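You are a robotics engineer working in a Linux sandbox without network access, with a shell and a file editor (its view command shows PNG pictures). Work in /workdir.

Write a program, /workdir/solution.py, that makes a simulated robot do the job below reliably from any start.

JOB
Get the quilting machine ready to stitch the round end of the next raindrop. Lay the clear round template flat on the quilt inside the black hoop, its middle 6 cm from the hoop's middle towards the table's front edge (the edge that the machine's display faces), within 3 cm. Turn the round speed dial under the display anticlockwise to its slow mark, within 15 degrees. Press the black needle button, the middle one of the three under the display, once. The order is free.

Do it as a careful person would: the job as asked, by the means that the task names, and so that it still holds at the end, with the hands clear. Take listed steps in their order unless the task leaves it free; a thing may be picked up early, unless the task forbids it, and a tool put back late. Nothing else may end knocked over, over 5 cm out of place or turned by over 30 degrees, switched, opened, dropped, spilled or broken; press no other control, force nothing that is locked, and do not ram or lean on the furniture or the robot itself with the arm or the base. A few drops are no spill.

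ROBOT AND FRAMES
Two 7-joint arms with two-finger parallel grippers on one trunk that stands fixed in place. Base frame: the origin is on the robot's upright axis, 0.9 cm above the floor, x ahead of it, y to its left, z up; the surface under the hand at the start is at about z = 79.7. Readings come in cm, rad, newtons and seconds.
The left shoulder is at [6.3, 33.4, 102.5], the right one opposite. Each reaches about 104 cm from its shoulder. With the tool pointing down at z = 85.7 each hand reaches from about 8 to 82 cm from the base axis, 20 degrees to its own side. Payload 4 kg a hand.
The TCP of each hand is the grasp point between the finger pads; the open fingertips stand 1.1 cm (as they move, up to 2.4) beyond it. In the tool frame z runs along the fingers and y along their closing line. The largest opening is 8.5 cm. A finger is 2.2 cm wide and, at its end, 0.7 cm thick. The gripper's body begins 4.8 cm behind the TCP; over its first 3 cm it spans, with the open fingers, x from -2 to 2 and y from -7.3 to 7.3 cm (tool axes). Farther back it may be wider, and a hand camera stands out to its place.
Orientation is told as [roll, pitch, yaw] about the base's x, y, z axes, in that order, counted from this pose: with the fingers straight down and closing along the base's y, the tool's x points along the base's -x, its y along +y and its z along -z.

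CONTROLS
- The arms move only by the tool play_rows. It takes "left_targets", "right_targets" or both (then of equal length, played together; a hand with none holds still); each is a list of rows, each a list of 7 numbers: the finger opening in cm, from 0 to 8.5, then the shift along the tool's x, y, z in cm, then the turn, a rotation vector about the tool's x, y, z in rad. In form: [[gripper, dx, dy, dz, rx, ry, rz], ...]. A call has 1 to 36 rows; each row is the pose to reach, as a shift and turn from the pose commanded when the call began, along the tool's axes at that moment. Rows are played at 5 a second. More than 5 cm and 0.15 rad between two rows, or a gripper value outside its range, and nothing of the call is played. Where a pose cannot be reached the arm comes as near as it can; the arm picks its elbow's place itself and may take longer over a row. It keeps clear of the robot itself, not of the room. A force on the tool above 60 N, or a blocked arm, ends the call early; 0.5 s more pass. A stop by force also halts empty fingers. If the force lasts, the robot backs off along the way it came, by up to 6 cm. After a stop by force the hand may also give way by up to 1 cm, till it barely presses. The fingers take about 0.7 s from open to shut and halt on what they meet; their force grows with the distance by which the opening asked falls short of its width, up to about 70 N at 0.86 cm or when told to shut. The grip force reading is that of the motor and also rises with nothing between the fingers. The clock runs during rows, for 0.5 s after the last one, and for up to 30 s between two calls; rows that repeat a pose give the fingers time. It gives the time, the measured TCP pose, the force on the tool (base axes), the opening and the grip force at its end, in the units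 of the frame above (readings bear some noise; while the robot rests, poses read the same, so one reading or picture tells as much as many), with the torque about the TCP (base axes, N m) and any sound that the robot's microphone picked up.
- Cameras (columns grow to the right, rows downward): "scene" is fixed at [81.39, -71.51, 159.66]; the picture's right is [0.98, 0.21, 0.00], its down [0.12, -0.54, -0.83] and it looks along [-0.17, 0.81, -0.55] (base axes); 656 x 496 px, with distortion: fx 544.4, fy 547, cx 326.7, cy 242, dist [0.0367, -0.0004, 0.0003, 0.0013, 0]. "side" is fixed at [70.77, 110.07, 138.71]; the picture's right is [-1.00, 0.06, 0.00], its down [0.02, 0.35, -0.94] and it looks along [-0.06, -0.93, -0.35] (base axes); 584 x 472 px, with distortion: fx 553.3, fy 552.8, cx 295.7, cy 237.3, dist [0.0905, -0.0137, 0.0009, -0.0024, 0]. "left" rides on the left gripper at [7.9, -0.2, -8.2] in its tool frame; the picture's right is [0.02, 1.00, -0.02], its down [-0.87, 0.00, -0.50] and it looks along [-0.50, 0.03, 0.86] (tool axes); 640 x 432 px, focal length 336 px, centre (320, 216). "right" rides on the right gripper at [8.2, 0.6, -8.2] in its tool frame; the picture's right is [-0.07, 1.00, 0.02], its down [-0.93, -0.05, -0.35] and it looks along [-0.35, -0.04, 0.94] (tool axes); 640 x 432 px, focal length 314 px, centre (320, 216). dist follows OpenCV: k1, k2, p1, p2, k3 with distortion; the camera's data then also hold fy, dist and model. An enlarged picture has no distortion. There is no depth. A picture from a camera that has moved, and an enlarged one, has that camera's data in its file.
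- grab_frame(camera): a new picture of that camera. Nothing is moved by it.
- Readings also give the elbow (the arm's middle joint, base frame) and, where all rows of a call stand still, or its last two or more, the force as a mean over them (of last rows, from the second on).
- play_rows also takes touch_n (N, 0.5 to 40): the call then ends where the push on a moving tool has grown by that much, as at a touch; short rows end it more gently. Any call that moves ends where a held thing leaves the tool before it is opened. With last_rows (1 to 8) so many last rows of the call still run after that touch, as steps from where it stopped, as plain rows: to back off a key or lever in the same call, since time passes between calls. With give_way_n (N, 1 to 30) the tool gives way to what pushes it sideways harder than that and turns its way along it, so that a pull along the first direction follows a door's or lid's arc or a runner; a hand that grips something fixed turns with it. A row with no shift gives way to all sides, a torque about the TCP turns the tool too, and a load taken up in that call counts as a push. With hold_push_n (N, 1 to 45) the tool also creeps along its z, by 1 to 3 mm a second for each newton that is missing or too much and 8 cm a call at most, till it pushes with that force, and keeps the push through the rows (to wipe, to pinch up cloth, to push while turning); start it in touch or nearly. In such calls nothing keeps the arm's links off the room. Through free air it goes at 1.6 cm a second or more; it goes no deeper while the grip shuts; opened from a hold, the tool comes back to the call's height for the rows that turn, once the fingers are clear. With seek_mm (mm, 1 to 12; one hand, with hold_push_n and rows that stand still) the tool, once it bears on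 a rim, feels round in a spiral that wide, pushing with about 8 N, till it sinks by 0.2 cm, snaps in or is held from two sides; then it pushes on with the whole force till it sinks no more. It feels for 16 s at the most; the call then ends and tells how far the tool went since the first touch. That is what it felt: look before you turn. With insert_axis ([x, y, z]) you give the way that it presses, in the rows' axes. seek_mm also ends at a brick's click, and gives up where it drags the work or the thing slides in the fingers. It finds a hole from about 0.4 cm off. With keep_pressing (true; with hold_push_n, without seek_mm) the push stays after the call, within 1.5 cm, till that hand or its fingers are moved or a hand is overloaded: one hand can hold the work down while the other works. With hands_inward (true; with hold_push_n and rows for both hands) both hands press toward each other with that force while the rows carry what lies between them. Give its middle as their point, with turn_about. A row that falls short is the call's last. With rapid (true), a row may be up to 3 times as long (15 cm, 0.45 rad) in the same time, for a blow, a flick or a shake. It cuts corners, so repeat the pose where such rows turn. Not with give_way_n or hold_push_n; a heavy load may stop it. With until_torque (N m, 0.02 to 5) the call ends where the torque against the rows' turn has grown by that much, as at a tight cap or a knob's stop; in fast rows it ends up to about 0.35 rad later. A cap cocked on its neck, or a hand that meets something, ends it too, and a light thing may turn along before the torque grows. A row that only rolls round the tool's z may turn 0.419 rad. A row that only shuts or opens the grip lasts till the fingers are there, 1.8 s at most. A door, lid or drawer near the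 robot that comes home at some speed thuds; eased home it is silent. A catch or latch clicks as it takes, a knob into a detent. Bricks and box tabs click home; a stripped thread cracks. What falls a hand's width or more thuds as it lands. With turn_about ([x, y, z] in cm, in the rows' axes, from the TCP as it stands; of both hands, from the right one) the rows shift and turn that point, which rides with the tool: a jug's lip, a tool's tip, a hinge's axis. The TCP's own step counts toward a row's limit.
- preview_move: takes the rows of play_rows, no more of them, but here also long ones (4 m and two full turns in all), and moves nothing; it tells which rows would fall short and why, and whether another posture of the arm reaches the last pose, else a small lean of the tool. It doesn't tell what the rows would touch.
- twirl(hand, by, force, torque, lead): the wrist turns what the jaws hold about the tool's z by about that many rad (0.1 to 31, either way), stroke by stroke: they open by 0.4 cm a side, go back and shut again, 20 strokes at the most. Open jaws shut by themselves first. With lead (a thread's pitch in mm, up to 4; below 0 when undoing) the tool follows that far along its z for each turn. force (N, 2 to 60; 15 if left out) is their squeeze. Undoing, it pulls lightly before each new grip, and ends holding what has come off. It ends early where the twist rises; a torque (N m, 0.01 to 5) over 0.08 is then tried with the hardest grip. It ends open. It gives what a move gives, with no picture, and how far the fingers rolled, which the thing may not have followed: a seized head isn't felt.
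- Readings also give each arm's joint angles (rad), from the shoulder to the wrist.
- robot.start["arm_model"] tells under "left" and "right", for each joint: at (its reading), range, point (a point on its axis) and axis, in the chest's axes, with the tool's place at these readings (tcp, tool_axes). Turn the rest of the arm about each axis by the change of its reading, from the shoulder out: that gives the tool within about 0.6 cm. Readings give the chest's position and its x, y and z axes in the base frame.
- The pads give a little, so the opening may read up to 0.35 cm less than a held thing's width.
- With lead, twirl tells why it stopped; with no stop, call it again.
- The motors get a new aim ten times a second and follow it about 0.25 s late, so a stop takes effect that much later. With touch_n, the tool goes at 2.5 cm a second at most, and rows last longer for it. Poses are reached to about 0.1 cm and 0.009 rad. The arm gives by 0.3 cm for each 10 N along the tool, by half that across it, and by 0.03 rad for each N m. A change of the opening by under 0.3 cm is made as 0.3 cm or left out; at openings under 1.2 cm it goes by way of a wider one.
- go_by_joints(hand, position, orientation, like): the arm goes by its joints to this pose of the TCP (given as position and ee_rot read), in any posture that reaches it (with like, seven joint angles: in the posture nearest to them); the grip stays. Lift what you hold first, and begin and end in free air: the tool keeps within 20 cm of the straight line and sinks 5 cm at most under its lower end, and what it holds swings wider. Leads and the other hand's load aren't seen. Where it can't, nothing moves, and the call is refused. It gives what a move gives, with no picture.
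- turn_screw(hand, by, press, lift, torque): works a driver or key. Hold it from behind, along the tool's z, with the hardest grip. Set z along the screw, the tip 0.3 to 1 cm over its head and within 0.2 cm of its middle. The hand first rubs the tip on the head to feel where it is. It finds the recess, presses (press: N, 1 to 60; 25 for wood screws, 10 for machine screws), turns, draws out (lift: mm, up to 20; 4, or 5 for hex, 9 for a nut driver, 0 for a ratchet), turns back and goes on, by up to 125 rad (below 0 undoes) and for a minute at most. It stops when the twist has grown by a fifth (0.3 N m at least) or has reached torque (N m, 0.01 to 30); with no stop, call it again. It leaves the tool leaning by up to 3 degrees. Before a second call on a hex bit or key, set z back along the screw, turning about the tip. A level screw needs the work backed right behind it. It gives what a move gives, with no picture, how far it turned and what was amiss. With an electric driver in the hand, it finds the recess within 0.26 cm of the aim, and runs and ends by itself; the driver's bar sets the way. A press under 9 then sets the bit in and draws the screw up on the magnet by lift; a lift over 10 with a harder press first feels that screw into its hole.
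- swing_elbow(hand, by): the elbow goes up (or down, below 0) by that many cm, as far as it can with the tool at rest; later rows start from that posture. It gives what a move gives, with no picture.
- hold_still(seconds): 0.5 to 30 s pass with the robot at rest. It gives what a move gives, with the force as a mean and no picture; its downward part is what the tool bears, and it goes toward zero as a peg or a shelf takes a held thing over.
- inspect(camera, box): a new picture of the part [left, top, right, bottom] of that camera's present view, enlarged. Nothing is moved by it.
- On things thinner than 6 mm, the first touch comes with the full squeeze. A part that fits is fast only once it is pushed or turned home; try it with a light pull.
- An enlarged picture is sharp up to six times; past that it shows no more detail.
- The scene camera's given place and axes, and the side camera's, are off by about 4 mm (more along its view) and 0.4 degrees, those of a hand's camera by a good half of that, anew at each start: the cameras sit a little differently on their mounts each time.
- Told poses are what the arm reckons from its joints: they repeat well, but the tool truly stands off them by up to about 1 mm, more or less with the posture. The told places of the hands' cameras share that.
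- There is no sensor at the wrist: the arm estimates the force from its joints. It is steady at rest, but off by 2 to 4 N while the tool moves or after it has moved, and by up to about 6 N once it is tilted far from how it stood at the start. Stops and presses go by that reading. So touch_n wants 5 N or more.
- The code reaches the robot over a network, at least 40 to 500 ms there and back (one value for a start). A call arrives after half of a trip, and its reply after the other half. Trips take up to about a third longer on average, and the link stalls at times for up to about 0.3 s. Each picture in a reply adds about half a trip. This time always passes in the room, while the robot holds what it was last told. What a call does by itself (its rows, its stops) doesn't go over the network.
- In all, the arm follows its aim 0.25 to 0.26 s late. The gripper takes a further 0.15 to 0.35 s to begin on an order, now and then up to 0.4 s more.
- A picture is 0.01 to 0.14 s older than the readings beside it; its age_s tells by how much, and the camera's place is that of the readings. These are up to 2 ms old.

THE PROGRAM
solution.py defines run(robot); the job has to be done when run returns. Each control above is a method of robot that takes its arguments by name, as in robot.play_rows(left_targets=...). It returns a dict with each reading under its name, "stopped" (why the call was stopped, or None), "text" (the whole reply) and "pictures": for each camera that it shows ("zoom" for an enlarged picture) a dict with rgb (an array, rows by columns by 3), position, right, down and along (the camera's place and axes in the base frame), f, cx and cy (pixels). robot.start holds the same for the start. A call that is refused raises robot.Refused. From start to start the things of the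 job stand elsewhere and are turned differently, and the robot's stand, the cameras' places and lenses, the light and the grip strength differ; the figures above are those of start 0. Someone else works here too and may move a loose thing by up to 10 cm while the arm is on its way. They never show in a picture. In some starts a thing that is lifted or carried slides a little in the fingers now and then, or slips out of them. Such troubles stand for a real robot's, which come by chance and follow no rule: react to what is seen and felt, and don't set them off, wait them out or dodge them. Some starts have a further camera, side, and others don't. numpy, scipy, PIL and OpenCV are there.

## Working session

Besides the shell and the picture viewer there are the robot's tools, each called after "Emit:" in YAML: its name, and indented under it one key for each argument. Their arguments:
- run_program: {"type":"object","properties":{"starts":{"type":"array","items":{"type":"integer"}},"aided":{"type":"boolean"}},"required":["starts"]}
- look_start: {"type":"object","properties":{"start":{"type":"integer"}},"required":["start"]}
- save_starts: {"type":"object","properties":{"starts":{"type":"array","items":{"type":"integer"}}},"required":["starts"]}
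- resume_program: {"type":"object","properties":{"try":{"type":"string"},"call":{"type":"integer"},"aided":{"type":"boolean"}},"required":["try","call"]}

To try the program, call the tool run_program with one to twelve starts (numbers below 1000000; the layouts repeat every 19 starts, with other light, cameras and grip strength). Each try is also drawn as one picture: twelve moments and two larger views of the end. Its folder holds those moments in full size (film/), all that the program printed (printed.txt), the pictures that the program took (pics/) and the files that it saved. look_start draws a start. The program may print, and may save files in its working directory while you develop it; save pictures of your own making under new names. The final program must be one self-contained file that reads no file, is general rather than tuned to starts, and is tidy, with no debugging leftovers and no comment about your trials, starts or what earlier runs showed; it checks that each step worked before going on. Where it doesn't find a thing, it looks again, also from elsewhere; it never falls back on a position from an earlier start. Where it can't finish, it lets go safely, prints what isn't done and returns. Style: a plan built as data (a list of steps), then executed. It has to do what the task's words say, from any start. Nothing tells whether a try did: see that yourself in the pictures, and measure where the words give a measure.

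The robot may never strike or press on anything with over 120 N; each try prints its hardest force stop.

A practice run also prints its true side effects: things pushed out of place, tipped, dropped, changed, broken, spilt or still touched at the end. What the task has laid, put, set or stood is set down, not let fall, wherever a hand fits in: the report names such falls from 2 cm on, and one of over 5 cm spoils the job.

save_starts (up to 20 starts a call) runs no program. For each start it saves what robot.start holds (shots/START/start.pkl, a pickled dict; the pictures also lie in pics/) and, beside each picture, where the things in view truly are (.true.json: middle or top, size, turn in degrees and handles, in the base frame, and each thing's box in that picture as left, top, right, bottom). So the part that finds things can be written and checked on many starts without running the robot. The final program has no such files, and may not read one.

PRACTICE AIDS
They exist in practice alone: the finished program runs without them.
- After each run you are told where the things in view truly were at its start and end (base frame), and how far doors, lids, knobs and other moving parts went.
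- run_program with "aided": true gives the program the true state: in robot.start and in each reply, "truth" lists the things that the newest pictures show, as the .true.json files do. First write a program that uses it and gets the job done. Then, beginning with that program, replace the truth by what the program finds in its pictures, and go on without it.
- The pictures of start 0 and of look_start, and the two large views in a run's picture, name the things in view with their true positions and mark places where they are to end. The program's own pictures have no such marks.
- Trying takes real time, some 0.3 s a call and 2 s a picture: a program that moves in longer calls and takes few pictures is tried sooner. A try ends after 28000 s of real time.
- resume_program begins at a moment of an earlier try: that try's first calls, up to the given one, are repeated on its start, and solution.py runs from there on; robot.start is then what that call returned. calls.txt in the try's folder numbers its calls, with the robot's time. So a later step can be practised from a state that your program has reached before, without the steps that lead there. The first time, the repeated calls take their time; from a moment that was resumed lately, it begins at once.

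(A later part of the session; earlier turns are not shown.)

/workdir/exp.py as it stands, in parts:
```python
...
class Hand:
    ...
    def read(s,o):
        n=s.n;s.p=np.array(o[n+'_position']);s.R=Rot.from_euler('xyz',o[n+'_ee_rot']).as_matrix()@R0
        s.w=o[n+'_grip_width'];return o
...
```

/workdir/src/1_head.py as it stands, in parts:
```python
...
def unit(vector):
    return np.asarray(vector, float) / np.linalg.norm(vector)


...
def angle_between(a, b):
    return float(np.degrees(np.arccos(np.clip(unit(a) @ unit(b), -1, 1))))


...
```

```bash
cd /workdir && cat mk.sh && wc -l src/* && cat src/1_head.py src/2_vision.py
```

```text
#!/bin/bash
cd /workdir; cat src/*.py "$@" > solution.py; python3 -c "import runpy;runpy.run_path('solution.py')"; rm -f log.txt; date
  144 src/1_head.py
  302 src/2_vision.py
  126 src/3_hand.py
  452 src/4_job.py
   54 src/5_plan.py
 1078 total
"""Get the quilting machine ready: needle button, speed dial, round template.

The left hand works the panel. The template is wider than the jaws, so the
right hand slides it part way over the table's front edge and backs it there,
while the left hand tips it up, takes it by its faces and lays it in the hoop.

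Lengths are in cm, angles in degrees, places in the robot's base frame.
"""
from collections import namedtuple
from contextlib import suppress

import cv2
import numpy as np
from scipy.ndimage import gaussian_filter1d
from scipy.optimize import least_squares
from scipy.signal import find_peaks
from scipy.spatial.transform import Rotation

AHEAD, LEFT, UP = np.eye(3)

TEMPLATE_RADII = np.arange(4.0, 5.8, 0.15)
TEMPLATE_THICKNESS = 0.6
HOOP_RADII = np.arange(10.5, 15.5, 0.25)
HOOP_MID_HEIGHT = 1.15
QUILT_THICKNESS = 0.4
GOAL_DISTANCE = 6.0

# The hoop's ring: its width and its height over the quilt, in units of its inner radius.
RING_WIDTH = 0.16
RING_HEIGHT = 0.118

# Proportions of the panel, in units of the span between its outer buttons.
USUAL_SPAN = 6.8
BUTTON_WIDTH = 0.29
BUTTON_HEIGHT = 0.075
DIAL_BELOW_BUTTONS = 0.82
DIAL_HEIGHT = 0.28
DIAL_RADIUS = 0.23
NEEDLE_BEHIND_BUTTONS = 1.0
NEEDLE_CLAMP_HEIGHT = 0.55

FINGER_HALF_WIDTH = 1.1
FINGERTIP_ROOM = 1.6
WIDE_OPEN = 8.5
WRIST_TO_TCP = 31
WRIST_REACH = 66
BEYOND_CHEST = 23.5     # nearer than this, a hand's camera sees the robot itself
RIGHT_SHOULDER = np.array([6.3, -33.4, 102.5])
FINGERS_DOWN = np.diag([-1.0, 1.0, -1.0])

PANEL_VIEW_RANGE = 21
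LONGEST_PUSH = 24
PUSH_OPENING = 5.0      # two spread fingers centre the template as they push it
PICK_SIDE = -19.0       # y at the table's edge where both arms have room
PICK_SLANT = -45        # heading of the pinching hand, from square to the edge
LAY_SLANT = -60         # its heading in the hoop, which keeps it off the ring
PINCH_DIP = 38          # keeps its knuckles above the table and the ring
PINCH_DEPTH = 3.3

# Joint angles that tell go_by_joints which of the arm's postures is meant.
POSTURES = {
    "left ahead": [0.65, 0.4, 0.0, 2.3, -0.7, -1.1, 0.3],
    "left rest": [-0.5, 0.4, 0.0, 2.0, -1.2, 0.8, 0.4],
    "left pinch": [0.95, 1.05, -0.8, 2.25, -0.85, -1.35, -1.0],
    "right down": [0.2, 0.3, 0.0, 1.7, 0.0, 1.1, -0.2],
}

Pose = namedtuple("Pose", "position axes opening")
Table = namedtuple("Table", "edge inward")
Panel = namedtuple("Panel", "button inward span")
Circle = namedtuple("Circle", "middle radius")
Disc = namedtuple("Disc", "middle radius normal")
Dial = namedtuple("Dial", "pivot pointer slow")
Leg = namedtuple("Leg", "way distance is_last")


class Trouble(Exception):
    """A step did not work out."""


# ---------------------------------------------------------------- geometry

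def unit(vector):
    return np.asarray(vector, float) / np.linalg.norm(vector)


def length(vector):
    return float(np.linalg.norm(vector))


def level(vector):
    return np.asarray(vector, float) * [1, 1, 0]


def at_height(point, z):
    return level(point) + UP * z


def axes(z, x):
    """Axes (as columns) with the given z, and x as near as can be to the given x."""
    z = unit(z)
    x = unit(x - z * (x @ z))
    return np.column_stack([x, np.cross(z, x), z])


def turn(axis, degrees):
    return Rotation.from_rotvec(unit(axis) * np.radians(degrees)).as_matrix()


def angle_between(a, b):
    return float(np.degrees(np.arccos(np.clip(unit(a) @ unit(b), -1, 1))))


def dipped(heading, degrees):
    """A level direction, lowered by that angle."""
    return heading * np.cos(np.radians(degrees)) - UP * np.sin(np.radians(degrees))


def spokes(u, v, count):
    angles = np.arange(count) * 2 * np.pi / count
    return np.outer(np.cos(angles), u) + np.outer(np.sin(angles), v)


def plane_axes(normal):
    return axes(normal, AHEAD).T[:2]


def ring_gap(hoop, places):
    """Level distance from the hoop's ring, on either side of it; below 0 over the ring."""
    distance = np.linalg.norm(level(places - hoop.middle), axis=-1)
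    return np.maximum(hoop.radius - distance, distance - hoop.radius * (1 + RING_WIDTH))


def fit_circle(points, middle, radius, u, v, slack):
    """Robust circle through points of the plane u, v, and the share that lies on it."""
    def misses(x):
        return np.linalg.norm(points - middle - x[0] * u - x[1] * v, axis=1) - x[2]

    x = np.array([0, 0, radius])
    for scale in (3 * slack, slack / 2):
        x = least_squares(misses, x, loss="cauchy", f_scale=scale).x
    return Circle(middle + x[0] * u + x[1] * v, x[2]), np.mean(np.abs(misses(x)) < slack)


# ------------------------------------------------------------------ vision

def sample(picture, points):
    """The picture's colours at a grid of places, and which of them are in view."""
    rays = points - picture["position"]
    depth = np.maximum(rays @ picture["along"], 0.01)
    x, y = rays @ picture["right"] / depth, rays @ picture["down"] / depth
    if picture.get("dist") is not None:
        k1, k2, p1, p2, k3 = picture["dist"]
        r2 = x * x + y * y
        gain = 1 + r2 * (k1 + r2 * (k2 + r2 * k3))
        x, y = (x * gain + 2 * p1 * x * y + p2 * (r2 + 2 * x * x),
                y * gain + 2 * p2 * x * y + p1 * (r2 + 2 * y * y))
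    height, width = picture["rgb"].shape[:2]
    cols = np.clip(picture["cx"] + picture["f"] * x, -1, width).astype(np.float32)
    rows = np.clip(picture["cy"] + picture.get("fy", picture["f"]) * y, -1, height).astype(np.float32)
    colours = cv2.remap(np.asarray(picture["rgb"], np.float32), cols, rows,
                        cv2.INTER_LINEAR, borderMode=cv2.BORDER_REPLICATE)
    return colours, (cols > 1) & (cols < width - 2) & (rows > 1) & (rows < height - 2)


def grid(middle, u, v, half_u, half_v, cell):
    """Places on a plane; columns run along u and rows along v."""
    a, b = (np.arange(-round(half / cell), round(half / cell) + 1) * cell for half in (half_u, half_v))
    return middle + a[None, :, None] * u + b[:, None, None] * v


def fan(middle, directions, radii):
    """Places on spokes; a row for each direction, a column for each radius."""
    return middle + directions[:, None, :] * radii[None, :, None]


def blur(image, sigma):
    return cv2.GaussianBlur(np.asarray(image, np.float32), (0, 0), sigma)


def log_colour(colours):
    return np.log(colours + 8)


def tint(colours):
    """Green over red and blue: the template's acrylic raises it on any ground."""
    return log_colour(colours) @ np.float32([-1, 1.4, -0.4])


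def ring_kernel(radius):
    """Weights on a ring of that many cells, and the outward direction at each cell."""
    y, x = np.indices((2 * int(radius) + 5,) * 2) - (int(radius) + 2)
    distance = np.maximum(np.hypot(x, y), 1)
    weights = np.maximum(0, 1 - np.abs(distance - radius))
    return weights / weights.sum(), x / distance, y / distance


def peak(scores):
    return np.unravel_index(np.argmax(scores), np.shape(scores))


def grain_likeness(views):
    """At each place of two samplings, how well their fine patterns agree."""
    likeness = 1
    for colours, seen in views:
        grey = log_colour(colours.mean(2))
        grain = blur(grey, 1) - blur(grey, 5)
        likeness = likeness * seen * grain / np.sqrt(blur(grain ** 2, 5) + 1e-5)
    return likeness


def rise(profile, width):
    """At each place, the mean over that many later ones less the mean over as many earlier ones."""
    return np.convolve(np.pad(profile, width, "edge"), np.sign(np.arange(width, -width - 1, -1)) / width, "valid")


def see_table_height(pictures, spot):
    """The height at which the wood grain of two pictures coincides."""
    heights = np.arange(55, 100, 0.2)
    patch = grid(level(spot), AHEAD, LEFT, 7, 14, 0.25)
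    likeness = [grain_likeness(sample(picture, patch + UP * z) for picture in pictures).mean() for z in heights]
    return heights[np.argmax(likeness)] if max(likeness) > 0.35 else None


def see_table(pictures, spot):
    """The front edge: a line in both pictures, inside which they agree in colour and grain."""
    z = see_table_height(pictures, spot)
    if z is None:
        return None
    middle, cell, half = np.array([36, spot[1], z]), 0.2, 20
    yaws = np.arange(-16, 16.1, 0.4)
    scores = []
    for yaw in yaws:
        inward = turn(UP, yaw) @ AHEAD
        points = grid(middle, inward, 3 * np.cross(UP, inward), half, 7, cell)
        views = [sample(picture, points) for picture in pictures]
        logs = np.array([log_colour(colours) for colours, _ in views])
        change = blur(logs[0] - logs[1], 2)
        change = np.linalg.norm(change - np.median(change[:, -60:], (0, 1)), axis=2)
        same_colour = views[0][1] * views[1][1] * np.maximum(1 - change / 0.15, 0)
        steps = np.linalg.norm(np.median(gaussian_filter1d(logs, 1, axis=2, order=1), 1), axis=2)
        scores.append(np.sqrt(steps.prod(0)) * (points[..., 0].mean(0) > BEYOND_CHEST)
                      * np.maximum(rise(same_colour.mean(0), 20), 0)
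                      * np.maximum(rise(grain_likeness(views).mean(0), 40), 0))
    row, col = peak(scores)
    if scores[row][col] < 0.001:
        return None
    inward = turn(UP, yaws[row]) @ AHEAD
    return Table(middle + inward * (col * cell - half), inward)


def rim_points(picture, disc, width):
    """Where the tint falls most steeply on spokes across the disc's rim."""
    directions = spokes(*plane_axes(disc.normal), 120)
    radii = disc.radius + np.arange(-width, width, 0.04)
    colours, seen = sample(picture, fan(disc.middle, directions, radii))
    along_rim = gaussian_filter1d(tint(colours), 0.8, axis=0, mode="wrap")
    fall = -gaussian_filter1d(along_rim, 3, axis=1, order=1, mode="nearest") / 0.04
    usable = seen.all(1) & (fall.max(1) > 0.08)
    sight = disc.middle - picture["position"]
    side_wall = TEMPLATE_THICKNESS / 2 * np.abs(directions @ sight / (disc.normal @ sight))
    return (disc.middle + directions * (radii[fall.argmax(1)] - side_wall)[:, None])[usable]


def ring_scores(picture, points, cell, radii):
    """For each radius and place, how evenly the tint falls outward on a ring round it."""
    colours, seen = sample(picture, points)
    dv, du = np.gradient(blur(tint(colours), 1.3), cell)
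    weight = seen / (np.hypot(du, dv) + 0.08)
    scores = []
    for radius in radii:
        ring, out_u, out_v = ring_kernel(radius / cell)
        scores.append(-sum(cv2.filter2D(slope * weight, -1, ring * out, borderType=cv2.BORDER_CONSTANT)
                           for slope, out in ((du, out_u), (dv, out_v))))
    return np.array(scores)


def see_disc(picture, near, reach, radius=None, normal=UP, share=0.6):
    """The round template within reach of a place on a known plane, or None."""
    u, v = plane_axes(normal)
    radii = TEMPLATE_RADII if radius is None else [radius, radius + 0.15]
    points = grid(near, u, v, reach + 6, reach + 6, 0.16)
    scores = ring_scores(picture, points, 0.16, radii)
    size, row, col = peak(scores * (np.linalg.norm(points - near, axis=2) < reach))
    if scores[size, row, col] < 0.45 * share:
        return None
    disc = Disc(points[row, col], radii[size], normal)
    rim = rim_points(picture, disc, 0.8)
    if len(rim) < 120 * share:
        return None
    circle, fitting = fit_circle(rim, disc.middle, disc.radius, u, v, 0.14)
    if fitting * len(rim) < 120 * share or abs(circle.radius - (radius or disc.radius)) > 0.3:
        return None
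    return Disc(circle.middle, circle.radius, normal)


def see_rim_missing(picture, disc, direction):
    """Whether the picture shows bare ground where the template's rim should be, on that side."""
    directions = np.array([turn(UP, angle) @ direction for angle in range(-15, 16)])
    points = fan(disc.middle, directions, disc.radius + np.arange(-1, 1.11, 0.1))
    colours = sample({**picture, "rgb": blur(picture["rgb"], 2)}, points)[0]
    washed_out = np.median(colours[..., 1]) > 240
    fall = tint(colours[:, :-8]) - tint(colours[:, 8:])
    return not washed_out and np.median(fall, 0).max() < 0.052


def see_disc_by_hoop(picture, hoop, floor, radius):
    """The template in or near the hoop, lying flat, leaning on its ring or balanced on it, or None."""
    smooth = {**picture, "rgb": blur(picture["rgb"], 1)}
    places = grid(at_height(hoop.middle, floor) + 0.1 * AHEAD, AHEAD, LEFT, 21, 21, 0.25).reshape(-1, 3)
    outward = level(places - hoop.middle)
    distance = np.linalg.norm(outward, axis=1, keepdims=True)
    to_ring = np.sign(hoop.radius * (1 + RING_WIDTH / 2) - distance) * outward / distance
    gap = ring_gap(hoop, places)[:, None] - radius
    angles = np.linspace(0, 2 * np.pi, 60, endpoint=False)[:, None]
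    ring_height = RING_HEIGHT * hoop.radius
    flat, leaning = np.zeros_like(gap), np.arctan(ring_height / (gap + 2 * radius))
    best, disc = 0.68, None
    for tilt, lift, possible in ((flat, 0, gap > -0.6), (leaning, radius * np.sin(leaning), gap < 0),
                                 (flat, ring_height, gap < 0.5 - radius)):
        middles = places + UP * lift
        uphill, across = to_ring * np.cos(tilt) + UP * np.sin(tilt), np.cross(UP, to_ring)
        directions = uphill[:, None] * np.cos(angles) + across[:, None] * np.sin(angles)
        inside, outside = (tint(sample(smooth, middles[:, None] + directions * (radius + step))[0])
                           for step in (-0.25, 0.35))
        scores = np.tanh((inside - outside) / 0.05).mean(1) * possible[:, 0]
        index = scores.argmax()
        if scores[index] > best:
            best, disc = scores[index], Disc(middles[index], radius, np.cross(uphill[index], across[index]))
    return disc


def round_blobs(mask, points, cell):
    """Middle and diameter of each round, filled patch of a mask."""
    mask = cv2.morphologyEx(mask.astype(np.uint8), cv2.MORPH_CLOSE, np.ones((5, 5), np.uint8))
    blobs = []
    for outline in cv2.findContours(mask, cv2.RETR_LIST, cv2.CHAIN_APPROX_NONE)[0]:
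        hull = cv2.convexHull(outline)
        moments = cv2.moments(hull)
        radius = cv2.minEnclosingCircle(hull)[1]
        is_hole = cv2.contourArea(outline, oriented=True) > 0
        if not is_hole and 0.45 < radius * cell < 2 and moments["m00"] > 0.65 * np.pi * radius ** 2:
            col, row = moments["m10"] / moments["m00"], moments["m01"] / moments["m00"]
            corner = points[0, 0]
            blobs.append((corner + col * (points[0, 1] - corner) + row * (points[1, 0] - corner),
                          2 * np.sqrt(moments["m00"] / np.pi) * cell))
    return blobs


def see_buttons(picture, near, inward, reach):
    """The green and the amber button, as they appear on an upright plane through near.

    They are the level pair of round spots that shows at the most levels of colour.
    """
    cell = max(0.04, reach / 300)
    points = grid(near, np.cross(inward, UP), -UP, reach, reach, cell)
    colours, seen = sample(picture, points)
    red, green, blue = np.moveaxis(log_colour(blur(colours, 1)), 2, 0)
    greens, ambers = ([blob for limit in np.arange(-0.3, 1.0, 0.05)
                       for blob in round_blobs(seen & (likeness > limit), points, cell)]
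                      for likeness in (np.minimum(green - red, 2.5 * (green - blue)),
                                       np.minimum(red - blue, 2 * (green - blue)) / 1.6))

    def misfit(a, size_a, b, size_b):
        span = max(length(a - b), cell)
        sizes = np.array([size_a, size_b]) / (BUTTON_WIDTH * span)
        return np.abs(np.log(sizes)).sum() + 3 * abs(a[2] - b[2]) / span

    pairs = np.array([[*a[0], *b[0]] for a in greens for b in ambers if misfit(*a, *b) < 0.55])
    groups = [pairs[np.abs(pairs - pair).max(1) < 0.4] for pair in pairs]
    largest = max(groups, key=len, default=[])
    return np.median(largest, 0).reshape(2, 3) if len(largest) >= 3 else None


def triangulate(sightings):
    """Places seen from several (eye, tool axes, points), and the camera's offset on the tool."""
    count = len(sightings[0][2])
    rows, sides = [0.15 * np.eye(3, 3 * count + 3)], [np.zeros(3)]
    for eye, tool, points in sightings:
        for index, point in enumerate(points):
            across = np.eye(3) - np.outer(unit(point - eye), unit(point - eye))
            row = np.zeros((3, 3 * count + 3))
            row[:, :3], row[:, 3 * index + 3:3 * index + 6] = -across @ tool, across
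            rows.append(row)
            sides.append(across @ eye)
    matrix, side = np.vstack(rows), np.concatenate(sides)
    solved = np.linalg.lstsq(matrix, side, rcond=None)[0]
    return solved[3:].reshape(-1, 3), solved[:3], np.abs(matrix @ solved - side).max()


def bright_spokes(picture, middle, panel, inner, outer):
    """Brightness for each degree anticlockwise from the top, -180 to 179, over the usual."""
    directions = -spokes(UP, np.cross(UP, panel.inward), 360)
    colours = sample(picture, fan(middle, directions, np.linspace(inner, outer, 12) * panel.span))[0]
    profile = gaussian_filter1d(log_colour(colours[..., 0]).mean(1), 2, mode="wrap")
    return profile - np.median(profile)


def see_dial(picture, panel):
    """The dial's pivot, and the angles of its pointer and of the slow mark, or None."""
    face = panel.button - panel.span * (UP * DIAL_BELOW_BUTTONS + panel.inward * (DIAL_HEIGHT - BUTTON_HEIGHT))
    pivot = face + panel.inward * DIAL_HEIGHT * panel.span
    pointer = bright_spokes(picture, face, panel, 0.45 * DIAL_RADIUS, 0.85 * DIAL_RADIUS)
    marks = bright_spokes(picture, pivot, panel, 1.12 * DIAL_RADIUS, 1.3 * DIAL_RADIUS)
    on_the_left = marks[180 + 25:180 + 100]
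    found = 25 + find_peaks(on_the_left, height=max(0.1, 0.5 * on_the_left.max()), distance=8)[0]
    if pointer.max() < 0.25 or not len(found):
        return None
    return Dial(pivot, float(pointer.argmax() - 180), float(found[-1]))


def see_change(before, after, cell):
    """The area in which two samplings of one patch differ, at their best alignment."""
    before, after = (blur(logs, 1.5) - blur(logs, 30) for logs in (log_colour(before), log_colour(after)))
    before = before[8:-8, 8:-8]
    row, col = peak(-cv2.matchTemplate(after, before, cv2.TM_SQDIFF))
    after = after[row:row + before.shape[0], col:col + before.shape[1]]
    slack = np.ones((5, 5), np.uint8)
    change = np.maximum(before - cv2.dilate(after, slack), cv2.erode(after, slack) - before)
    return np.sum(change.max(2) > 0.12) * cell ** 2


def see_hoop(picture, near):
    """The hoop's middle and inner radius, on the level plane through near, or None."""
    points = grid(near, AHEAD, LEFT, 26, 26, 0.25)
    colours, seen = sample(picture, points)
    if not seen.any():
        return None
    limit = 0.42 * np.percentile(colours.max(2)[seen], 70)
    dark = blur(seen & (colours.max(2) < limit), 3)
    scores = np.array([cv2.filter2D(dark, -1, ring_kernel(radius / 0.25)[0], borderType=cv2.BORDER_CONSTANT)
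                       for radius in HOOP_RADII])
    size, row, col = peak(scores)
    middle, radius = points[row, col], HOOP_RADII[size]
    directions, radii = spokes(AHEAD, LEFT, 180), radius + np.arange(-3.2, 3.2, 0.05)
    colours, seen = sample(picture, fan(middle, directions, radii))
    band = colours.max(2) < limit
    clean = seen.all(1) & ~band[:, 0] & ~band[:, -1] & (band.sum(1) > 20)
    if clean.sum() < 70:
        return None
    mid_band = (radii[band.argmax(1)] + radii[::-1][band[:, ::-1].argmax(1)]) / 2
    circle, fitting = fit_circle((middle + directions * mid_band[:, None])[clean],
                                 middle, radius, AHEAD, LEFT, 0.25)
    return Circle(circle.middle, circle.radius / (1 + RING_WIDTH / 2)) if fitting > 0.5 else None
```

```bash
cd /workdir && cat src/3_hand.py src/5_plan.py
```

```text
# ------------------------------------------------------------------- hands

def fingertip_reach(opening):
    """How far the fingertips stand beyond the TCP."""
    return float(np.interp(opening, [0, 3, 4.5, 6, 7.5, 8.5], [2.38, 2.33, 2.16, 1.88, 1.45, 1.07]))


def tips_at(point, tool, opening):
    """The pose that has the middle between the fingertips at a point."""
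    return Pose(point - tool[:, 2] * fingertip_reach(opening), tool, opening)


def pinch_pose(lower_tip, heading, dip, opening):
    """Jaws one above the other, with the end of the lower pad at a point."""
    tool = axes(dipped(heading, dip), np.cross(UP, heading))
    return tips_at(lower_tip + tool[:, 1] * opening / 2, tool, opening)


def shifted(pose, shift):
    return pose._replace(position=pose.position + shift)


class Hand:
    """One arm with its gripper and camera, driven by poses in the base frame."""

    def __init__(self, robot, name):
        self.robot, self.name = robot, name
        self.asked_opening, self.posture = WIDE_OPEN, None
        self.note(robot.start)
        picture = robot.start["pictures"].get(name) or robot.grab_frame(camera=name)["pictures"][name]
        self.camera_place = self.axes.T @ (picture["position"] - self.position)
        self.camera_axes = self.axes.T @ axes(picture["along"], -np.asarray(picture["down"]))
        self.camera_offset = np.zeros(3)
        self.middle_box = [int(picture[centre] + share * picture["f"])
                           for centre, share in (("cx", -0.36), ("cy", -0.26), ("cx", 0.36), ("cy", 0.26))]

    def note(self, reply):
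        self.position = np.array(reply[self.name + "_position"], float)
        self.axes = Rotation.from_euler("xyz", reply[self.name + "_ee_rot"]).as_matrix() @ FINGERS_DOWN
        self.opening = reply[self.name + "_grip_width"]
        return reply

    @property
    def pose(self):
        return Pose(self.position, self.axes, self.asked_opening)

    @property
    def tips(self):
        return self.position + self.axes[:, 2] * fingertip_reach(self.opening)

    @property
    def holds_something(self):
        return self.asked_opening == 0 and self.opening > 0.2

    def is_at(self, pose):
        turned = Rotation.from_matrix(self.axes.T @ pose.axes).magnitude()
        return length(self.position - pose.position) < 1 and turned < 0.06

    def play(self, poses, pace=3.5, spin=0.14, **options):
        """Go through the poses, by at most pace cm and spin rad a row; gives the reply."""
        steps, last = [], self.pose
        for pose in poses:
            shift = pose.position - last.position
            twist = Rotation.from_matrix(last.axes.T @ pose.axes).as_rotvec()
            count = max(1, int(np.ceil(max(length(shift) / pace, length(twist) / spin))))
            steps += [Pose(last.position + shift * share,
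                           last.axes @ Rotation.from_rotvec(twist * share).as_matrix(), pose.opening)
                      for share in np.arange(1, count + 1) / count]
            last = pose
        for first in range(0, len(steps), 36):
            part = steps[first:first + 36]
            rows = [[float(step.opening), *(self.axes.T @ (step.position - self.position)).tolist(),
                     *Rotation.from_matrix(self.axes.T @ step.axes).as_rotvec().tolist()] for step in part]
            reply = self.note(self.robot.play_rows(**{self.name + "_targets": rows}, **options))
            self.asked_opening = part[-1].opening
            if reply["stopped"] or not self.is_at(part[-1]):
                break
        return reply

    def move(self, *poses, **options):
        """Go through the poses and come to rest at the last one."""
        reply = self.play([*poses, poses[-1]], **options)
        if reply["stopped"] or not self.is_at(poses[-1]):
            raise Trouble(f"the {self.name} hand did not arrive: {reply['stopped'] or 'out of reach'}")

    def touch(self, shift, force=6, pace=0.3):
        """Creep on by at most that shift; tells whether something was met."""
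        return bool(self.play([shifted(self.pose, shift)], pace, touch_n=force)["stopped"])

    def grip(self, opening, **options):
        self.play([self.pose._replace(opening=opening)] * 3, **options)

    def swing(self, pose, posture):
        """Go to a pose in free air in the named posture, if need be by way of a roomier pose."""
        orientation = Rotation.from_matrix(pose.axes @ FINGERS_DOWN).as_euler("xyz").tolist()
        for detour in (0, 4, 8):
            position = pose.position + detour * (UP + AHEAD / 2)
            with suppress(self.robot.Refused):
                self.note(self.robot.go_by_joints(hand=self.name, position=position.tolist(),
                                                  orientation=orientation, like=POSTURES[posture]))
                self.posture = posture
                break
        if not self.is_at(pose) or self.asked_opening != pose.opening:
            self.move(pose)

    def viewpoint(self, eye, target, top=UP):
        """The pose in which the hand's camera looks from eye at target."""
        tool = axes(target - eye, top) @ self.camera_axes.T
        return Pose(eye - tool @ self.camera_place, tool, WIDE_OPEN)

    def picture(self, enlarged=False):
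        if enlarged:
            picture = self.robot.inspect(camera=self.name, box=self.middle_box)["pictures"]["zoom"]
        else:
            picture = self.robot.grab_frame(camera=self.name)["pictures"][self.name]
        return {**picture, "position": picture["position"] + self.axes @ self.camera_offset}

    def look(self, pose, enlarged=False):
        """A picture from that pose, or from as near to it as the arm reaches."""
        if not self.is_at(pose) or self.asked_opening != pose.opening:
            stopped = self.play([pose] * 3)["stopped"]
            if stopped:
                raise Trouble(f"the {self.name} hand was stopped: {stopped}")
        return self.picture(enlarged)


# -------------------------------------------------------------------- plan

Step = namedtuple("Step", "name needs actions check attempts")

PLAN = [
    Step("find the table's front edge", None,
         [Job.find_table, Job.feel_edge], Job.table_is_known, 3),
    Step("find the machine's panel", "find the table's front edge",
         [Job.find_panel, Job.feel_panel], Job.panel_is_known, 3),
    Step("press the needle button once", "find the machine's panel",
         [Job.press_button], Job.button_was_pressed, 3),
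    Step("turn the speed dial to slow", "find the machine's panel",
         [Job.turn_dial], Job.dial_is_at_slow, 4),
    Step("find the hoop", "find the machine's panel",
         [Job.find_hoop], Job.hoop_is_known, 3),
    Step("lay the template in the hoop", "find the hoop",
         [Job.find_template, Job.free_template, Job.slide_over_edge, Job.take_template, Job.lay_template],
         Job.template_is_at_hoop, 6),
    Step("get the template flat on its place", "lay the template in the hoop",
         [Job.nudge_template], Job.template_is_in_place, 6),
]


def carry_out(step, job, mishaps):
    """Repeat a step's actions until its check holds or its attempts are used up."""
    for job.attempt in range(step.attempts + 1):
        try:
            if step.check(job):
                return True
            if job.attempt < step.attempts:
                for action in step.actions:
                    action(job)
        except mishaps as mishap:
            print(f"While trying to {step.name}: {mishap}")
            withdraw(job, mishaps)
    return False


def withdraw(job, mishaps):
    try:
        if job.table:
            job.clear_hands()
    except mishaps as mishap:
        print(f"While taking the hands away: {mishap}")


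def run(robot):
    job, mishaps, done = Job(robot), (Trouble, robot.Refused), [None]
    for step in PLAN:
        if step.needs in done and carry_out(step, job, mishaps):
            done.append(step.name)
        else:
            print(f"Not done: {step.name}")
    withdraw(job, mishaps)
```

```bash
cd /workdir && cat src/4_job.py
```

```text
# --------------------------------------------------------------------- job

class Job:
    """What is known about the work, and the actions and checks that the plan is made of."""

    def __init__(self, robot):
        self.left, self.right = Hand(robot, "left"), Hand(robot, "right")
        self.attempt = 0
        self.table = self.panel = self.needle = self.dial = self.hoop = self.disc = None
        self.edge_felt = self.panel_felt = self.clicked = self.lifted = self.ring_swept = False

    @property
    def inward(self):
        return self.table.inward

    @property
    def leftward(self):
        return np.cross(UP, self.inward)

    @property
    def top(self):
        return self.table.edge[2]

    @property
    def elsewhere(self):
        """A sideways shift of the viewpoint that differs from attempt to attempt."""
        return LEFT * (0, -6, 5)[self.attempt % 3]

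    def on_table(self, inside, y, height=0.0):
        """The place that lies so far inside the front edge, from the edge's point at that y."""
        along = (y - self.table.edge[1]) / self.leftward[1]
        return self.table.edge + self.leftward * along + self.inward * inside + UP * height

    def heading(self, slant):
        return turn(UP, slant) @ self.inward

    def rest(self, hand, pose, posture):
        """Let go and back off if the hand is near the work, then swing it to that pose."""
        if hand.position[2] < self.top + 15 or hand.position[0] > 60:
            if hand.asked_opening < WIDE_OPEN:
                hand.grip(min(hand.opening + 1, WIDE_OPEN))
            hand.play([shifted(hand.pose, UP * 3 - hand.axes[:, 2] * 8)], pace=2)
        if not hand.is_at(pose):
            hand.swing(pose, posture)

    def rest_left(self):
        pose = pinch_pose(np.array([54, 32, self.top + 22]), self.heading(PICK_SLANT), PINCH_DIP, WIDE_OPEN)
        self.rest(self.left, pose, "left rest")

    def rest_right(self):
        pose = Pose(np.array([42, -30, self.top + 25]), axes(-UP, self.inward), WIDE_OPEN)
        self.rest(self.right, pose, "right down")

    def clear_hands(self):
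        """Put down what is held, let go, and take both hands away from the work."""
        if self.left.holds_something and self.disc:
            self.rest_right()
            heading, place = self.heading(PICK_SLANT), self.on_table(14, -10)
            self.left.move(shifted(self.held_pose(place, heading, PINCH_DEPTH, 0), UP * 5), pace=2.5)
            self.put_down(place, heading, PINCH_DEPTH, 0)
        self.rest_right()
        self.rest_left()

    # The table

    def find_table(self):
        spot = np.array([49.0, -12, 0]) + self.elsewhere
        pictures = [self.right.look(self.right.viewpoint(np.array([x, spot[1], z]),
                                                         np.array([ahead, spot[1], 75]), -AHEAD))
                    for x, z, ahead in ((25, 123, 37), (41, 118, 43))]
        self.table = see_table(pictures, spot)
        if self.table is None:
            raise Trouble("the table's front edge was not seen")

    def feel_edge(self):
        tool, outside = axes(-UP, self.inward), -2 - FINGER_HALF_WIDTH
        self.right.swing(tips_at(self.on_table(4, -9, 14), tool, WIDE_OPEN), "right down")
        self.right.move(tips_at(self.on_table(outside, -9, 2), tool, 0))
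        met_edge = not self.right.touch(-UP * 3.6, 8, 0.5) and self.right.touch(self.inward * 4)
        error = (self.right.tips - self.table.edge) @ self.inward + FINGER_HALF_WIDTH
        self.right.move(shifted(self.right.pose, -self.inward * 0.6),
                        shifted(self.right.pose, UP * 5 - self.inward * 0.6),
                        Pose(np.array([42, -30, self.top + 25]), tool, WIDE_OPEN))
        if not met_edge or abs(error) > 1.5:
            raise Trouble("the table's edge was not felt where it was seen")
        self.table = self.table._replace(edge=self.table.edge + self.inward * error)
        self.edge_felt = True

    def table_is_known(self):
        return self.edge_felt

    # The panel

    def face_machine(self):
        """Bring the left hand in front of the machine, in the posture that reaches all of its panel."""
        if self.left.posture != "left ahead":
            pose = Pose(np.array([60, 11, self.top + 37]), axes(dipped(self.inward, 3), UP), WIDE_OPEN)
            self.left.swing(pose, "left ahead")

    def find_panel(self):
        """Sight the outer buttons from afar, then close up with the hand rolled each way."""
        region = self.on_table(50, 6, 24) + 2 * self.elsewhere
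        eye = np.array([50, 9, self.top + 41 - 2 * self.attempt]) + self.elsewhere
        self.face_machine()
        picture = self.left.look(self.left.viewpoint(eye, region))
        buttons = see_buttons(picture, region, self.inward, 32)
        if buttons is None:
            raise Trouble("the panel's buttons were not seen")
        eye = picture["position"]
        rough = eye + (buttons.mean(0) - eye) * USUAL_SPAN / length(buttons[0] - buttons[1])
        sightings = []
        for roll, drop in ((55, 1), (-55, 1), (0, 0)):
            tool = turn(self.inward, roll) @ axes(self.inward, UP)
            pose = Pose(rough - self.inward * 12 - UP * drop, tool, WIDE_OPEN)
            picture = self.left.look(pose if roll else self.panel_view(rough))
            buttons = see_buttons(picture, rough, self.inward, 10)
            if buttons is None:
                raise Trouble("the panel's buttons were not seen close up")
            sightings.append((picture["position"], self.left.axes, buttons))
        buttons, offset, misfit = triangulate(sightings)
        span = length(buttons[0] - buttons[1])
        if misfit > 0.25 or abs(span / USUAL_SPAN - 1) > 0.2:
            raise Trouble("the views of the panel do not agree")
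        self.left.camera_offset += offset
        self.panel = Panel(buttons.mean(0), self.inward, span)

    def feel_panel(self):
        """Touch the bare panel beside the dial, to put right how far off it was seen."""
        button, _, span = self.panel
        spot = button + span * (0.55 * self.leftward - 0.65 * UP + BUTTON_HEIGHT * self.inward)
        clear = tips_at(spot - self.inward * 5.5, axes(self.inward, UP), 0)
        self.left.move(clear)
        self.left.move(shifted(clear, self.inward * 3.5), pace=1)
        met_panel = self.left.touch(self.inward * 4)
        error = (self.left.tips - spot) @ self.inward
        self.left.move(clear)
        if not met_panel or abs(error) > 1.3:
            raise Trouble("the panel was not felt where it was seen")
        self.panel = Panel(button + self.inward * error, self.inward, span * (1 + error / PANEL_VIEW_RANGE))
        self.panel_felt = True

    def panel_is_known(self):
        return self.panel_felt

    def panel_view(self, button):
        return self.left.viewpoint(button - self.inward * PANEL_VIEW_RANGE + UP * 3.5, button - UP * 3.5)

    def look_at_panel(self):
        """A picture of the panel, and the panel as it lies in that picture."""
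        self.face_machine()
        picture = self.left.look(self.panel_view(self.panel.button), enlarged=True)
        buttons = see_buttons(picture, self.panel.button, self.inward, 8)
        return picture, self.panel if buttons is None else self.panel._replace(button=buttons.mean(0))

    def press_button(self):
        """One even stroke in and out, with no stop by force that could make the button bounce."""
        touching = tips_at(self.look_at_panel()[1].button, axes(self.inward, UP), 0)
        clear, ready, pressed = (shifted(touching, self.inward * depth)
                                 for depth in (-4.5, -1.4, 0.9 + 0.3 * self.attempt))
        self.left.move(clear)
        self.left.move(ready, pace=1)
        self.clicked = "click" in self.left.play([pressed, pressed, pressed, ready], pace=0.4)["text"]
        self.left.move(clear)

    def button_was_pressed(self):
        """The button has clicked, or the needle's clamp has moved since the first look."""
        button, _, span = self.panel
        clamp = at_height(button + self.inward * NEEDLE_BEHIND_BUTTONS * span,
                          self.top + NEEDLE_CLAMP_HEIGHT * span)
        self.face_machine()
        picture = self.left.look(self.left.viewpoint(button - self.inward * 20, clamp), enlarged=True)
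        patch = sample(picture, grid(clamp, -self.leftward, -UP, 2.2, 3.2, 0.04))[0]
        if self.needle is None:
            self.needle = patch
        return see_change(self.needle, patch, 0.04) > 0.8 or self.clicked

    def turn_dial(self):
        width = 2 * DIAL_RADIUS * self.panel.span
        sweep = self.dial.slow - self.dial.pointer - 2
        tool = turn(self.inward, sweep / 2) @ axes(self.inward, UP)
        around = tips_at(self.dial.pivot - self.inward * 1.0, tool, width + 2.5)
        self.left.move(shifted(around, -self.inward * 2.5))
        if self.left.touch(around.position - self.left.position, 8, 0.5):
            raise Trouble("the fingers met something on their way round the dial")
        self.left.grip(width - 0.45 - 0.25 * self.attempt)
        self.left.play([self.left.pose._replace(axes=turn(self.inward, -sweep) @ self.left.axes)], spin=0.09)
        self.left.grip(width + 2.5)
        self.left.move(shifted(self.left.pose, -self.inward * 5), pace=2)

    def dial_is_at_slow(self):
        self.dial = see_dial(*self.look_at_panel())
        if self.dial is None:
            raise Trouble("the dial's pointer and marks were not seen")
        return abs(self.dial.slow - self.dial.pointer) < 8

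    # The hoop

    def find_hoop(self):
        near = at_height(self.panel.button + self.inward * 4, self.top + HOOP_MID_HEIGHT)
        view = self.left.viewpoint(self.panel.button - self.inward * 20 + UP * 2 + self.elsewhere,
                                   at_height(self.panel.button, self.top))
        self.face_machine()
        self.hoop = see_hoop(self.left.look(view), near)

    def hoop_is_known(self):
        return self.hoop is not None

    def goal(self):
        """6 cm in front of the hoop's middle, or a little less where the ring is that near."""
        distance = np.clip(self.hoop.radius - self.disc.radius - 1.1, 4.5, GOAL_DISTANCE)
        return at_height(self.hoop.middle - self.inward * distance, self.top + QUILT_THICKNESS)

    # The template

    def look_from_right(self, place):
        eye = self.on_table(20, min(place[1], 0), 40)
        return self.right.look(self.right.viewpoint(eye, place, self.inward))

    def look_from_left(self, place):
        self.rest_left()
        eye = self.on_table(20, place[1] + 24, 28)
        picture = self.left.look(self.left.viewpoint(eye, place, self.inward))
        self.rest_left()
        return picture

    def find_template(self):
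        self.rest_left()
        right, left = self.look_from_right, self.look_from_left
        for look, inside, y in ((right, 9, -6), (right, 30, 0), (right, 9, 12), (right, 30, -20),
                                (right, 9, -24), (left, 15, -12), (left, 15, 8)):
            spot = self.on_table(inside, y, TEMPLATE_THICKNESS / 2)
            disc = see_disc(look(spot), spot + self.inward * 4, 28)
            if disc:
                self.disc = disc
                return
        raise Trouble("the template was not seen")

    def free_template(self):
        """If it lies close outside the hoop, make room for two fingers between the two."""
        if ring_gap(self.hoop, self.disc.middle) < self.disc.radius + 3.5:
            self.rest_right()
            self.nudge(self.free_way(turn(UP, 30) @ unit(level(self.disc.middle - self.hoop.middle))), 6)
            self.find_template()
            if ring_gap(self.hoop, self.disc.middle) < self.disc.radius + 3:
                raise Trouble("the template lies too close outside the hoop")

    def pushing_pose(self, middle, way, gap, height):
        """Two fingers behind the template, that far from its rim and above the table.

        They stand upright where the arm reaches that far, and lean like a rake beyond.
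        """
        behind = np.sqrt(self.disc.radius ** 2 - PUSH_OPENING ** 2 / 4) + gap
        leading_edge = at_height(middle - way * behind, self.top + height)
        for dip in range(90, 44, -1):
            tool = axes(dipped(-way, dip), -way)
            pose = tips_at(leading_edge + tool[:, 0] * FINGER_HALF_WIDTH, tool, PUSH_OPENING)
            if length(pose.position - tool[:, 2] * WRIST_TO_TCP - RIGHT_SHOULDER) < WRIST_REACH:
                break
        return pose

    def next_leg(self):
        """The next push; the last one runs against the heading of the coming pinch."""
        outward = -self.heading(PICK_SLANT)
        to_edge = level(self.on_table(0.36 * self.disc.radius, PICK_SIDE) - self.disc.middle)
        distance = (to_edge @ self.inward) / (outward @ self.inward)
        if length(to_edge - outward * distance) < 2.5 and distance < 12:
            return Leg(outward, max(distance, -0.4), True)
        to_go = length(to_edge - outward * 5)
        return Leg(unit(to_edge - outward * 5), to_go / np.ceil(to_go / LONGEST_PUSH), False)

    def sight_template(self):
        """Look down on the template from over where it should be; gives the picture."""
        over = self.pushing_pose(self.disc.middle, self.next_leg().way, -5, 0)
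        for look in (lambda _: self.right.look(shifted(over, -over.axes[:, 2] * 13)), self.look_from_left):
            picture = look(self.disc.middle)
            disc = see_disc(picture, self.disc.middle, 13, self.disc.radius)
            if disc:
                self.disc = disc
                return picture
        raise Trouble("the template is no longer where it was seen")

    def slide(self, way, distance, picture):
        """Push the template along; tells whether it stayed in front of the fingers."""
        middle = self.disc.middle
        self.right.move(self.pushing_pose(middle, way, 1.3, 4), self.pushing_pose(middle, way, 1.3, 1.6))
        if not self.right.touch(-UP * 3.5):
            raise Trouble("the table top was not felt")
        top = (self.right.tips - self.right.axes[:, 0] * FINGER_HALF_WIDTH)[2]
        self.table = self.table._replace(edge=at_height(self.table.edge, top))
        self.disc = see_disc(picture, at_height(middle, top + TEMPLATE_THICKNESS / 2), 2) or self.disc
        start = min(1.2, distance)
        self.right.move(shifted(self.right.pose, UP * 0.2),
                        self.pushing_pose(middle + way * start, way, 0, 0.18), pace=0.5)
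        if not self.is_seated(middle + way * start, way):
            return False
        for gone in np.linspace(start, distance, int(distance / 9) + 2)[1:]:
            self.right.move(self.pushing_pose(middle + way * gone, way, 0, 0.18), pace=1 if distance > 12 else 0.5)
        return self.is_seated(middle + way * distance, way)

    def is_seated(self, middle, way):
        self.disc = self.disc._replace(middle=at_height(middle, self.top + TEMPLATE_THICKNESS / 2))
        return not see_rim_missing(self.right.picture(), self.disc, -way)

    def slide_over_edge(self):
        """Bring it to overhang the edge, with the right fingers left standing behind it."""
        for _ in range(9):
            picture = self.sight_template()
            leg = self.next_leg()
            if self.slide(leg.way, leg.distance, picture) and leg.is_last:
                return
            self.right.move(shifted(self.right.pose, UP * 3 - leg.way), pace=1.5)
        raise Trouble("the template does not stay in front of the pushing fingers")

    def take_template(self):
        """Lift its overhanging rim on the lower pad till it lies along the jaws, and shut them."""
        heading, radius = self.heading(PICK_SLANT), self.disc.radius
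        rim = at_height(self.disc.middle, self.top) - heading * radius - np.cross(UP, heading) * 0.4
        under = rim + dipped(heading, PINCH_DIP) * 1.3
        ready = pinch_pose(under - heading * 2.5, heading, PINCH_DIP, 3.6)
        self.left.swing(shifted(ready, UP * 11 + heading * 2), "left pinch")
        if not self.is_seated(self.disc.middle, -heading):
            raise Trouble("the template no longer lies at the table's edge")
        self.left.move(shifted(ready, UP * 4), ready, pace=2)
        self.left.touch(ready.position + heading * 2.5 - self.left.position, 7, 0.5)
        raised = rim + heading * (2 * radius - 0.5) - dipped(heading, PINCH_DIP) * (2 * radius - PINCH_DEPTH)
        start, end = under + UP * 1.3, raised - ready.axes[:, 1] * 0.45
        self.left.move(*[pinch_pose(start + (end - start) * share, heading, PINCH_DIP, opening)
                         for share, opening in ((0, 3.6), (0.25, 3), (0.5, 2.4), (0.75, 1.9), (1, 1.5))],
                       pace=0.4, touch_n=15)
        self.left.grip(0)
        backing = self.right.pose
        self.right.move(shifted(backing, heading * 1.5 + UP * 0.5), shifted(backing, heading * 9 + UP * 14))
        if not self.left.holds_something:
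            raise Trouble("the jaws shut on nothing")
        self.lifted = True
        self.left.move(shifted(self.left.pose, UP * 0.8 + self.inward * 5), pace=1.5)

    def held_pose(self, place, heading, depth, aside, tilt=PINCH_DIP, dip=PINCH_DIP, opening=0.0):
        """The lower pad under the near rim of the template, tilted up from lying at a place."""
        far_rim = place + heading * (self.disc.radius - 0.75) - np.cross(UP, heading) * aside
        tip = far_rim - dipped(heading, tilt) * 2 * self.disc.radius + dipped(heading, dip) * depth
        return pinch_pose(tip, heading, dip, opening or TEMPLATE_THICKNESS)._replace(opening=opening)

    def put_down(self, place, heading, depth, aside):
        """Stand the far rim down, lower the near rim on the open jaw, and draw the finger out."""
        standing = self.held_pose(place, heading, depth, aside)
        self.left.move(shifted(standing, UP * 2.2), pace=1)
        self.left.touch(standing.position - self.left.position, 6, 0.4)
        self.left.grip(1.5)
        lowering = ((32, 42, 2.8, 2.4), (24, 47, 2.2, 3.2), (16, 52, 1.4, 4), (7, 52, 0.3, 4))
        self.left.play([self.held_pose(place, heading, min(depth, most), aside, tilt, dip, opening)
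                        for tilt, dip, most, opening in lowering], pace=0.35, touch_n=8)
        back = -self.left.axes[:, 2]
        self.left.move(*[shifted(self.left.pose, back * way) for way in (0.3, 0.6, 1, 1.5, 2.5, 10)], pace=2)

    def watch_hoop(self, shift=0):
        """A picture of the hoop from the right hand, which also renews the hoop's place."""
        eye = self.hoop.middle - self.inward * (22 + shift) - self.leftward * (27 - shift) + UP * 33
        picture = self.right.look(self.right.viewpoint(eye, self.hoop.middle - self.inward * 10))
        self.hoop = see_hoop(picture, at_height(self.hoop.middle, self.top + HOOP_MID_HEIGHT)) or self.hoop
        return picture

    def lay_template(self):
        self.watch_hoop()
        heading, goal = self.heading(LAY_SLANT), self.goal()
        above = shifted(self.held_pose(goal, heading, PINCH_DEPTH, 0.5), UP * 4 - self.inward * 1.5)
        self.left.move(shifted(self.left.pose, UP * 3.7 + self.inward * 9), above, pace=2.5)
        if not self.left.holds_something:
            raise Trouble("the template slipped out of the jaws")
        depth, aside = PINCH_DEPTH, 0.5
        across, normal, along = self.left.axes.T
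        seen = see_disc(self.right.picture(), self.left.tips + along * (self.disc.radius - 2), 5,
                        self.disc.radius, normal, 0.45)
        if seen:
            offset = seen.middle - self.left.tips
            depth, aside = self.disc.radius - offset @ along, offset @ across
        self.put_down(goal, heading, depth, aside)

    def template_is_at_hoop(self):
        """It lies inside the hoop, or well up on its ring."""
        if not self.lifted:
            return False
        floor = self.top + QUILT_THICKNESS + TEMPLATE_THICKNESS / 2
        for look in (self.watch_hoop, lambda: self.watch_hoop(6), lambda: self.look_from_left(self.goal())):
            disc = see_disc_by_hoop(look(), self.hoop, floor, self.disc.radius)
            if disc:
                self.disc = disc
                return self.from_middle(disc.middle) < self.hoop.radius * (1 + RING_WIDTH) + disc.radius - 2
        return False

    # The template in the hoop

    def from_middle(self, place):
        return length(level(place - self.hoop.middle))

    def may_rest_on_ring(self):
        """It is seen raised, or so close to the ring that only a finger along the ring's top can tell."""
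        raised = self.disc.middle[2] > self.top + QUILT_THICKNESS + TEMPLATE_THICKNESS
        close = ring_gap(self.hoop, self.disc.middle) < self.disc.radius + 0.3
        return raised or (close and not self.ring_swept)

    def free_way(self, wanted):
        """The direction nearest to the wanted one with room for a fingertip behind the template."""
        for angle in sorted(range(-70, 71, 5), key=abs):
            way = turn(UP, angle) @ wanted
            spots = self.disc.middle - np.outer(self.disc.radius + FINGER_HALF_WIDTH + np.array([0, 1]), way)
            by_needle = length(level(spots[1] - self.hoop.middle - self.inward * 2.5)) < 7
            if ring_gap(self.hoop, spots).min() > FINGERTIP_ROOM and not by_needle:
                return way
        raise Trouble("there is no room for a fingertip behind the template")

    def nudge(self, way, distance):
        """Push the template a short way with a side of the shut left fingers, which step over the ring."""
        heading = min((self.heading(slant) for slant in range(-55, 21, 5)), key=lambda h: abs(h @ way))
        tool = pinch_pose(self.disc.middle, heading, 52, 0).axes
        path = []
        for gone in np.arange(-1, distance + 0.1, 0.25):
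            middle = self.disc.middle + way * gone
            spot = middle - way * (self.disc.radius + FINGER_HALF_WIDTH)
            tipped_onto_ring = self.hoop.radius + 0.7 - self.from_middle(middle)
            not_past_ring = 3 * (self.from_middle(spot) + FINGERTIP_ROOM - self.hoop.radius)
            step = RING_HEIGHT * self.hoop.radius * np.clip(min(tipped_onto_ring, not_past_ring), 0, 1)
            path.append(tips_at(at_height(spot, self.top + QUILT_THICKNESS + 0.5 + step), tool, 0))
        self.left.move(self.nudging_rest(), shifted(path[0], -tool[:, 2] * 10), shifted(path[0], UP * 3))
        if not self.left.touch(-UP * 3, 8, 0.5):
            self.left.play(path, 0.5, touch_n=8)
        self.ring_swept = self.may_rest_on_ring() and self.from_middle(self.left.tips) < self.hoop.radius
        self.left.move(shifted(self.left.pose, UP - way), shifted(self.left.pose, UP - tool[:, 2] * 9),
                       self.nudging_rest(), pace=2)

    def nudging_rest(self):
        place = self.hoop.middle - self.inward * 19 + self.leftward * 10 + UP * 11
        return pinch_pose(place, self.heading(PICK_SLANT), 52, 0)

    def nudge_template(self):
        """Push it off the ring, or else towards its goal."""
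        if self.may_rest_on_ring():
            way = unit(level(self.hoop.middle - self.inward * 2 - self.disc.middle))
            distance = self.from_middle(self.disc.middle) + self.disc.radius - self.hoop.radius + 1.5
        else:
            to_goal = level(self.goal() - self.disc.middle)
            way = self.free_way(unit(to_goal))
            distance = way @ to_goal
        self.nudge(way, min(distance, 5))

    def template_is_in_place(self):
        if not self.template_is_at_hoop():
            raise Trouble("the template is no longer seen in the hoop")
        miss = self.from_middle(self.disc.middle + self.inward * GOAL_DISTANCE)
        return miss < 2.3 and not self.may_rest_on_ring()
```

```bash
cd /workdir && ./mk.sh && python3 - <<'E'
import ast,re
s=open('solution.py').read()
t=ast.parse(s)
names=set()
for n in ast.walk(t):
    if isinstance(n,(ast.FunctionDef,ast.ClassDef)): names.add(n.name)
for n in t.body:
    if isinstance(n,ast.Assign):
        for x in n.targets:
            for y in ast.walk(x):
                if isinstance(y,ast.Name): names.add(y.id)
    if isinstance(n,(ast.Import,ast.ImportFrom)):
        for a in n.names: names.add(a.asname or a.name)
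print([n for n in names if len(re.findall(r'\b'+n+r'\b',s))<2])
print(max(len(l) for l in s.splitlines()), len(s.splitlines()))
print([l for l in s.splitlines() if re.search(r'open\(|truth|log\.txt|devlog|print\(',l)])
E
python3 -m pyflakes solution.py 2>&1 | head
```

```text
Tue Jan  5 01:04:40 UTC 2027
['angle_between']
115 1078
['            print(f"While trying to {step.name}: {mishap}")', '        print(f"While taking the hands away: {mishap}")', '            print(f"Not done: {step.name}")']
python3.13: No module named pyflakes
```

```bash
cd /workdir && python3 - <<'E'
p='src/1_head.py'
s=open(p).read()
old='''def angle_between(a, b):
    return float(np.degrees(np.arccos(np.clip(unit(a) @ unit(b), -1, 1))))


'''
assert old in s
open(p,'w').write(s.replace(old,''))
E
grep -n angle_between devlog.py src/*; ./mk.sh; md5sum solution.py; tail -5 solution.py
```

```text
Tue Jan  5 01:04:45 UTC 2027
2318f3a9d63d7cd727f3c5d0403fb8e5  solution.py
        if step.needs in done and carry_out(step, job, mishaps):
            done.append(step.name)
        else:
            print(f"Not done: {step.name}")
    withdraw(job, mishaps)
```

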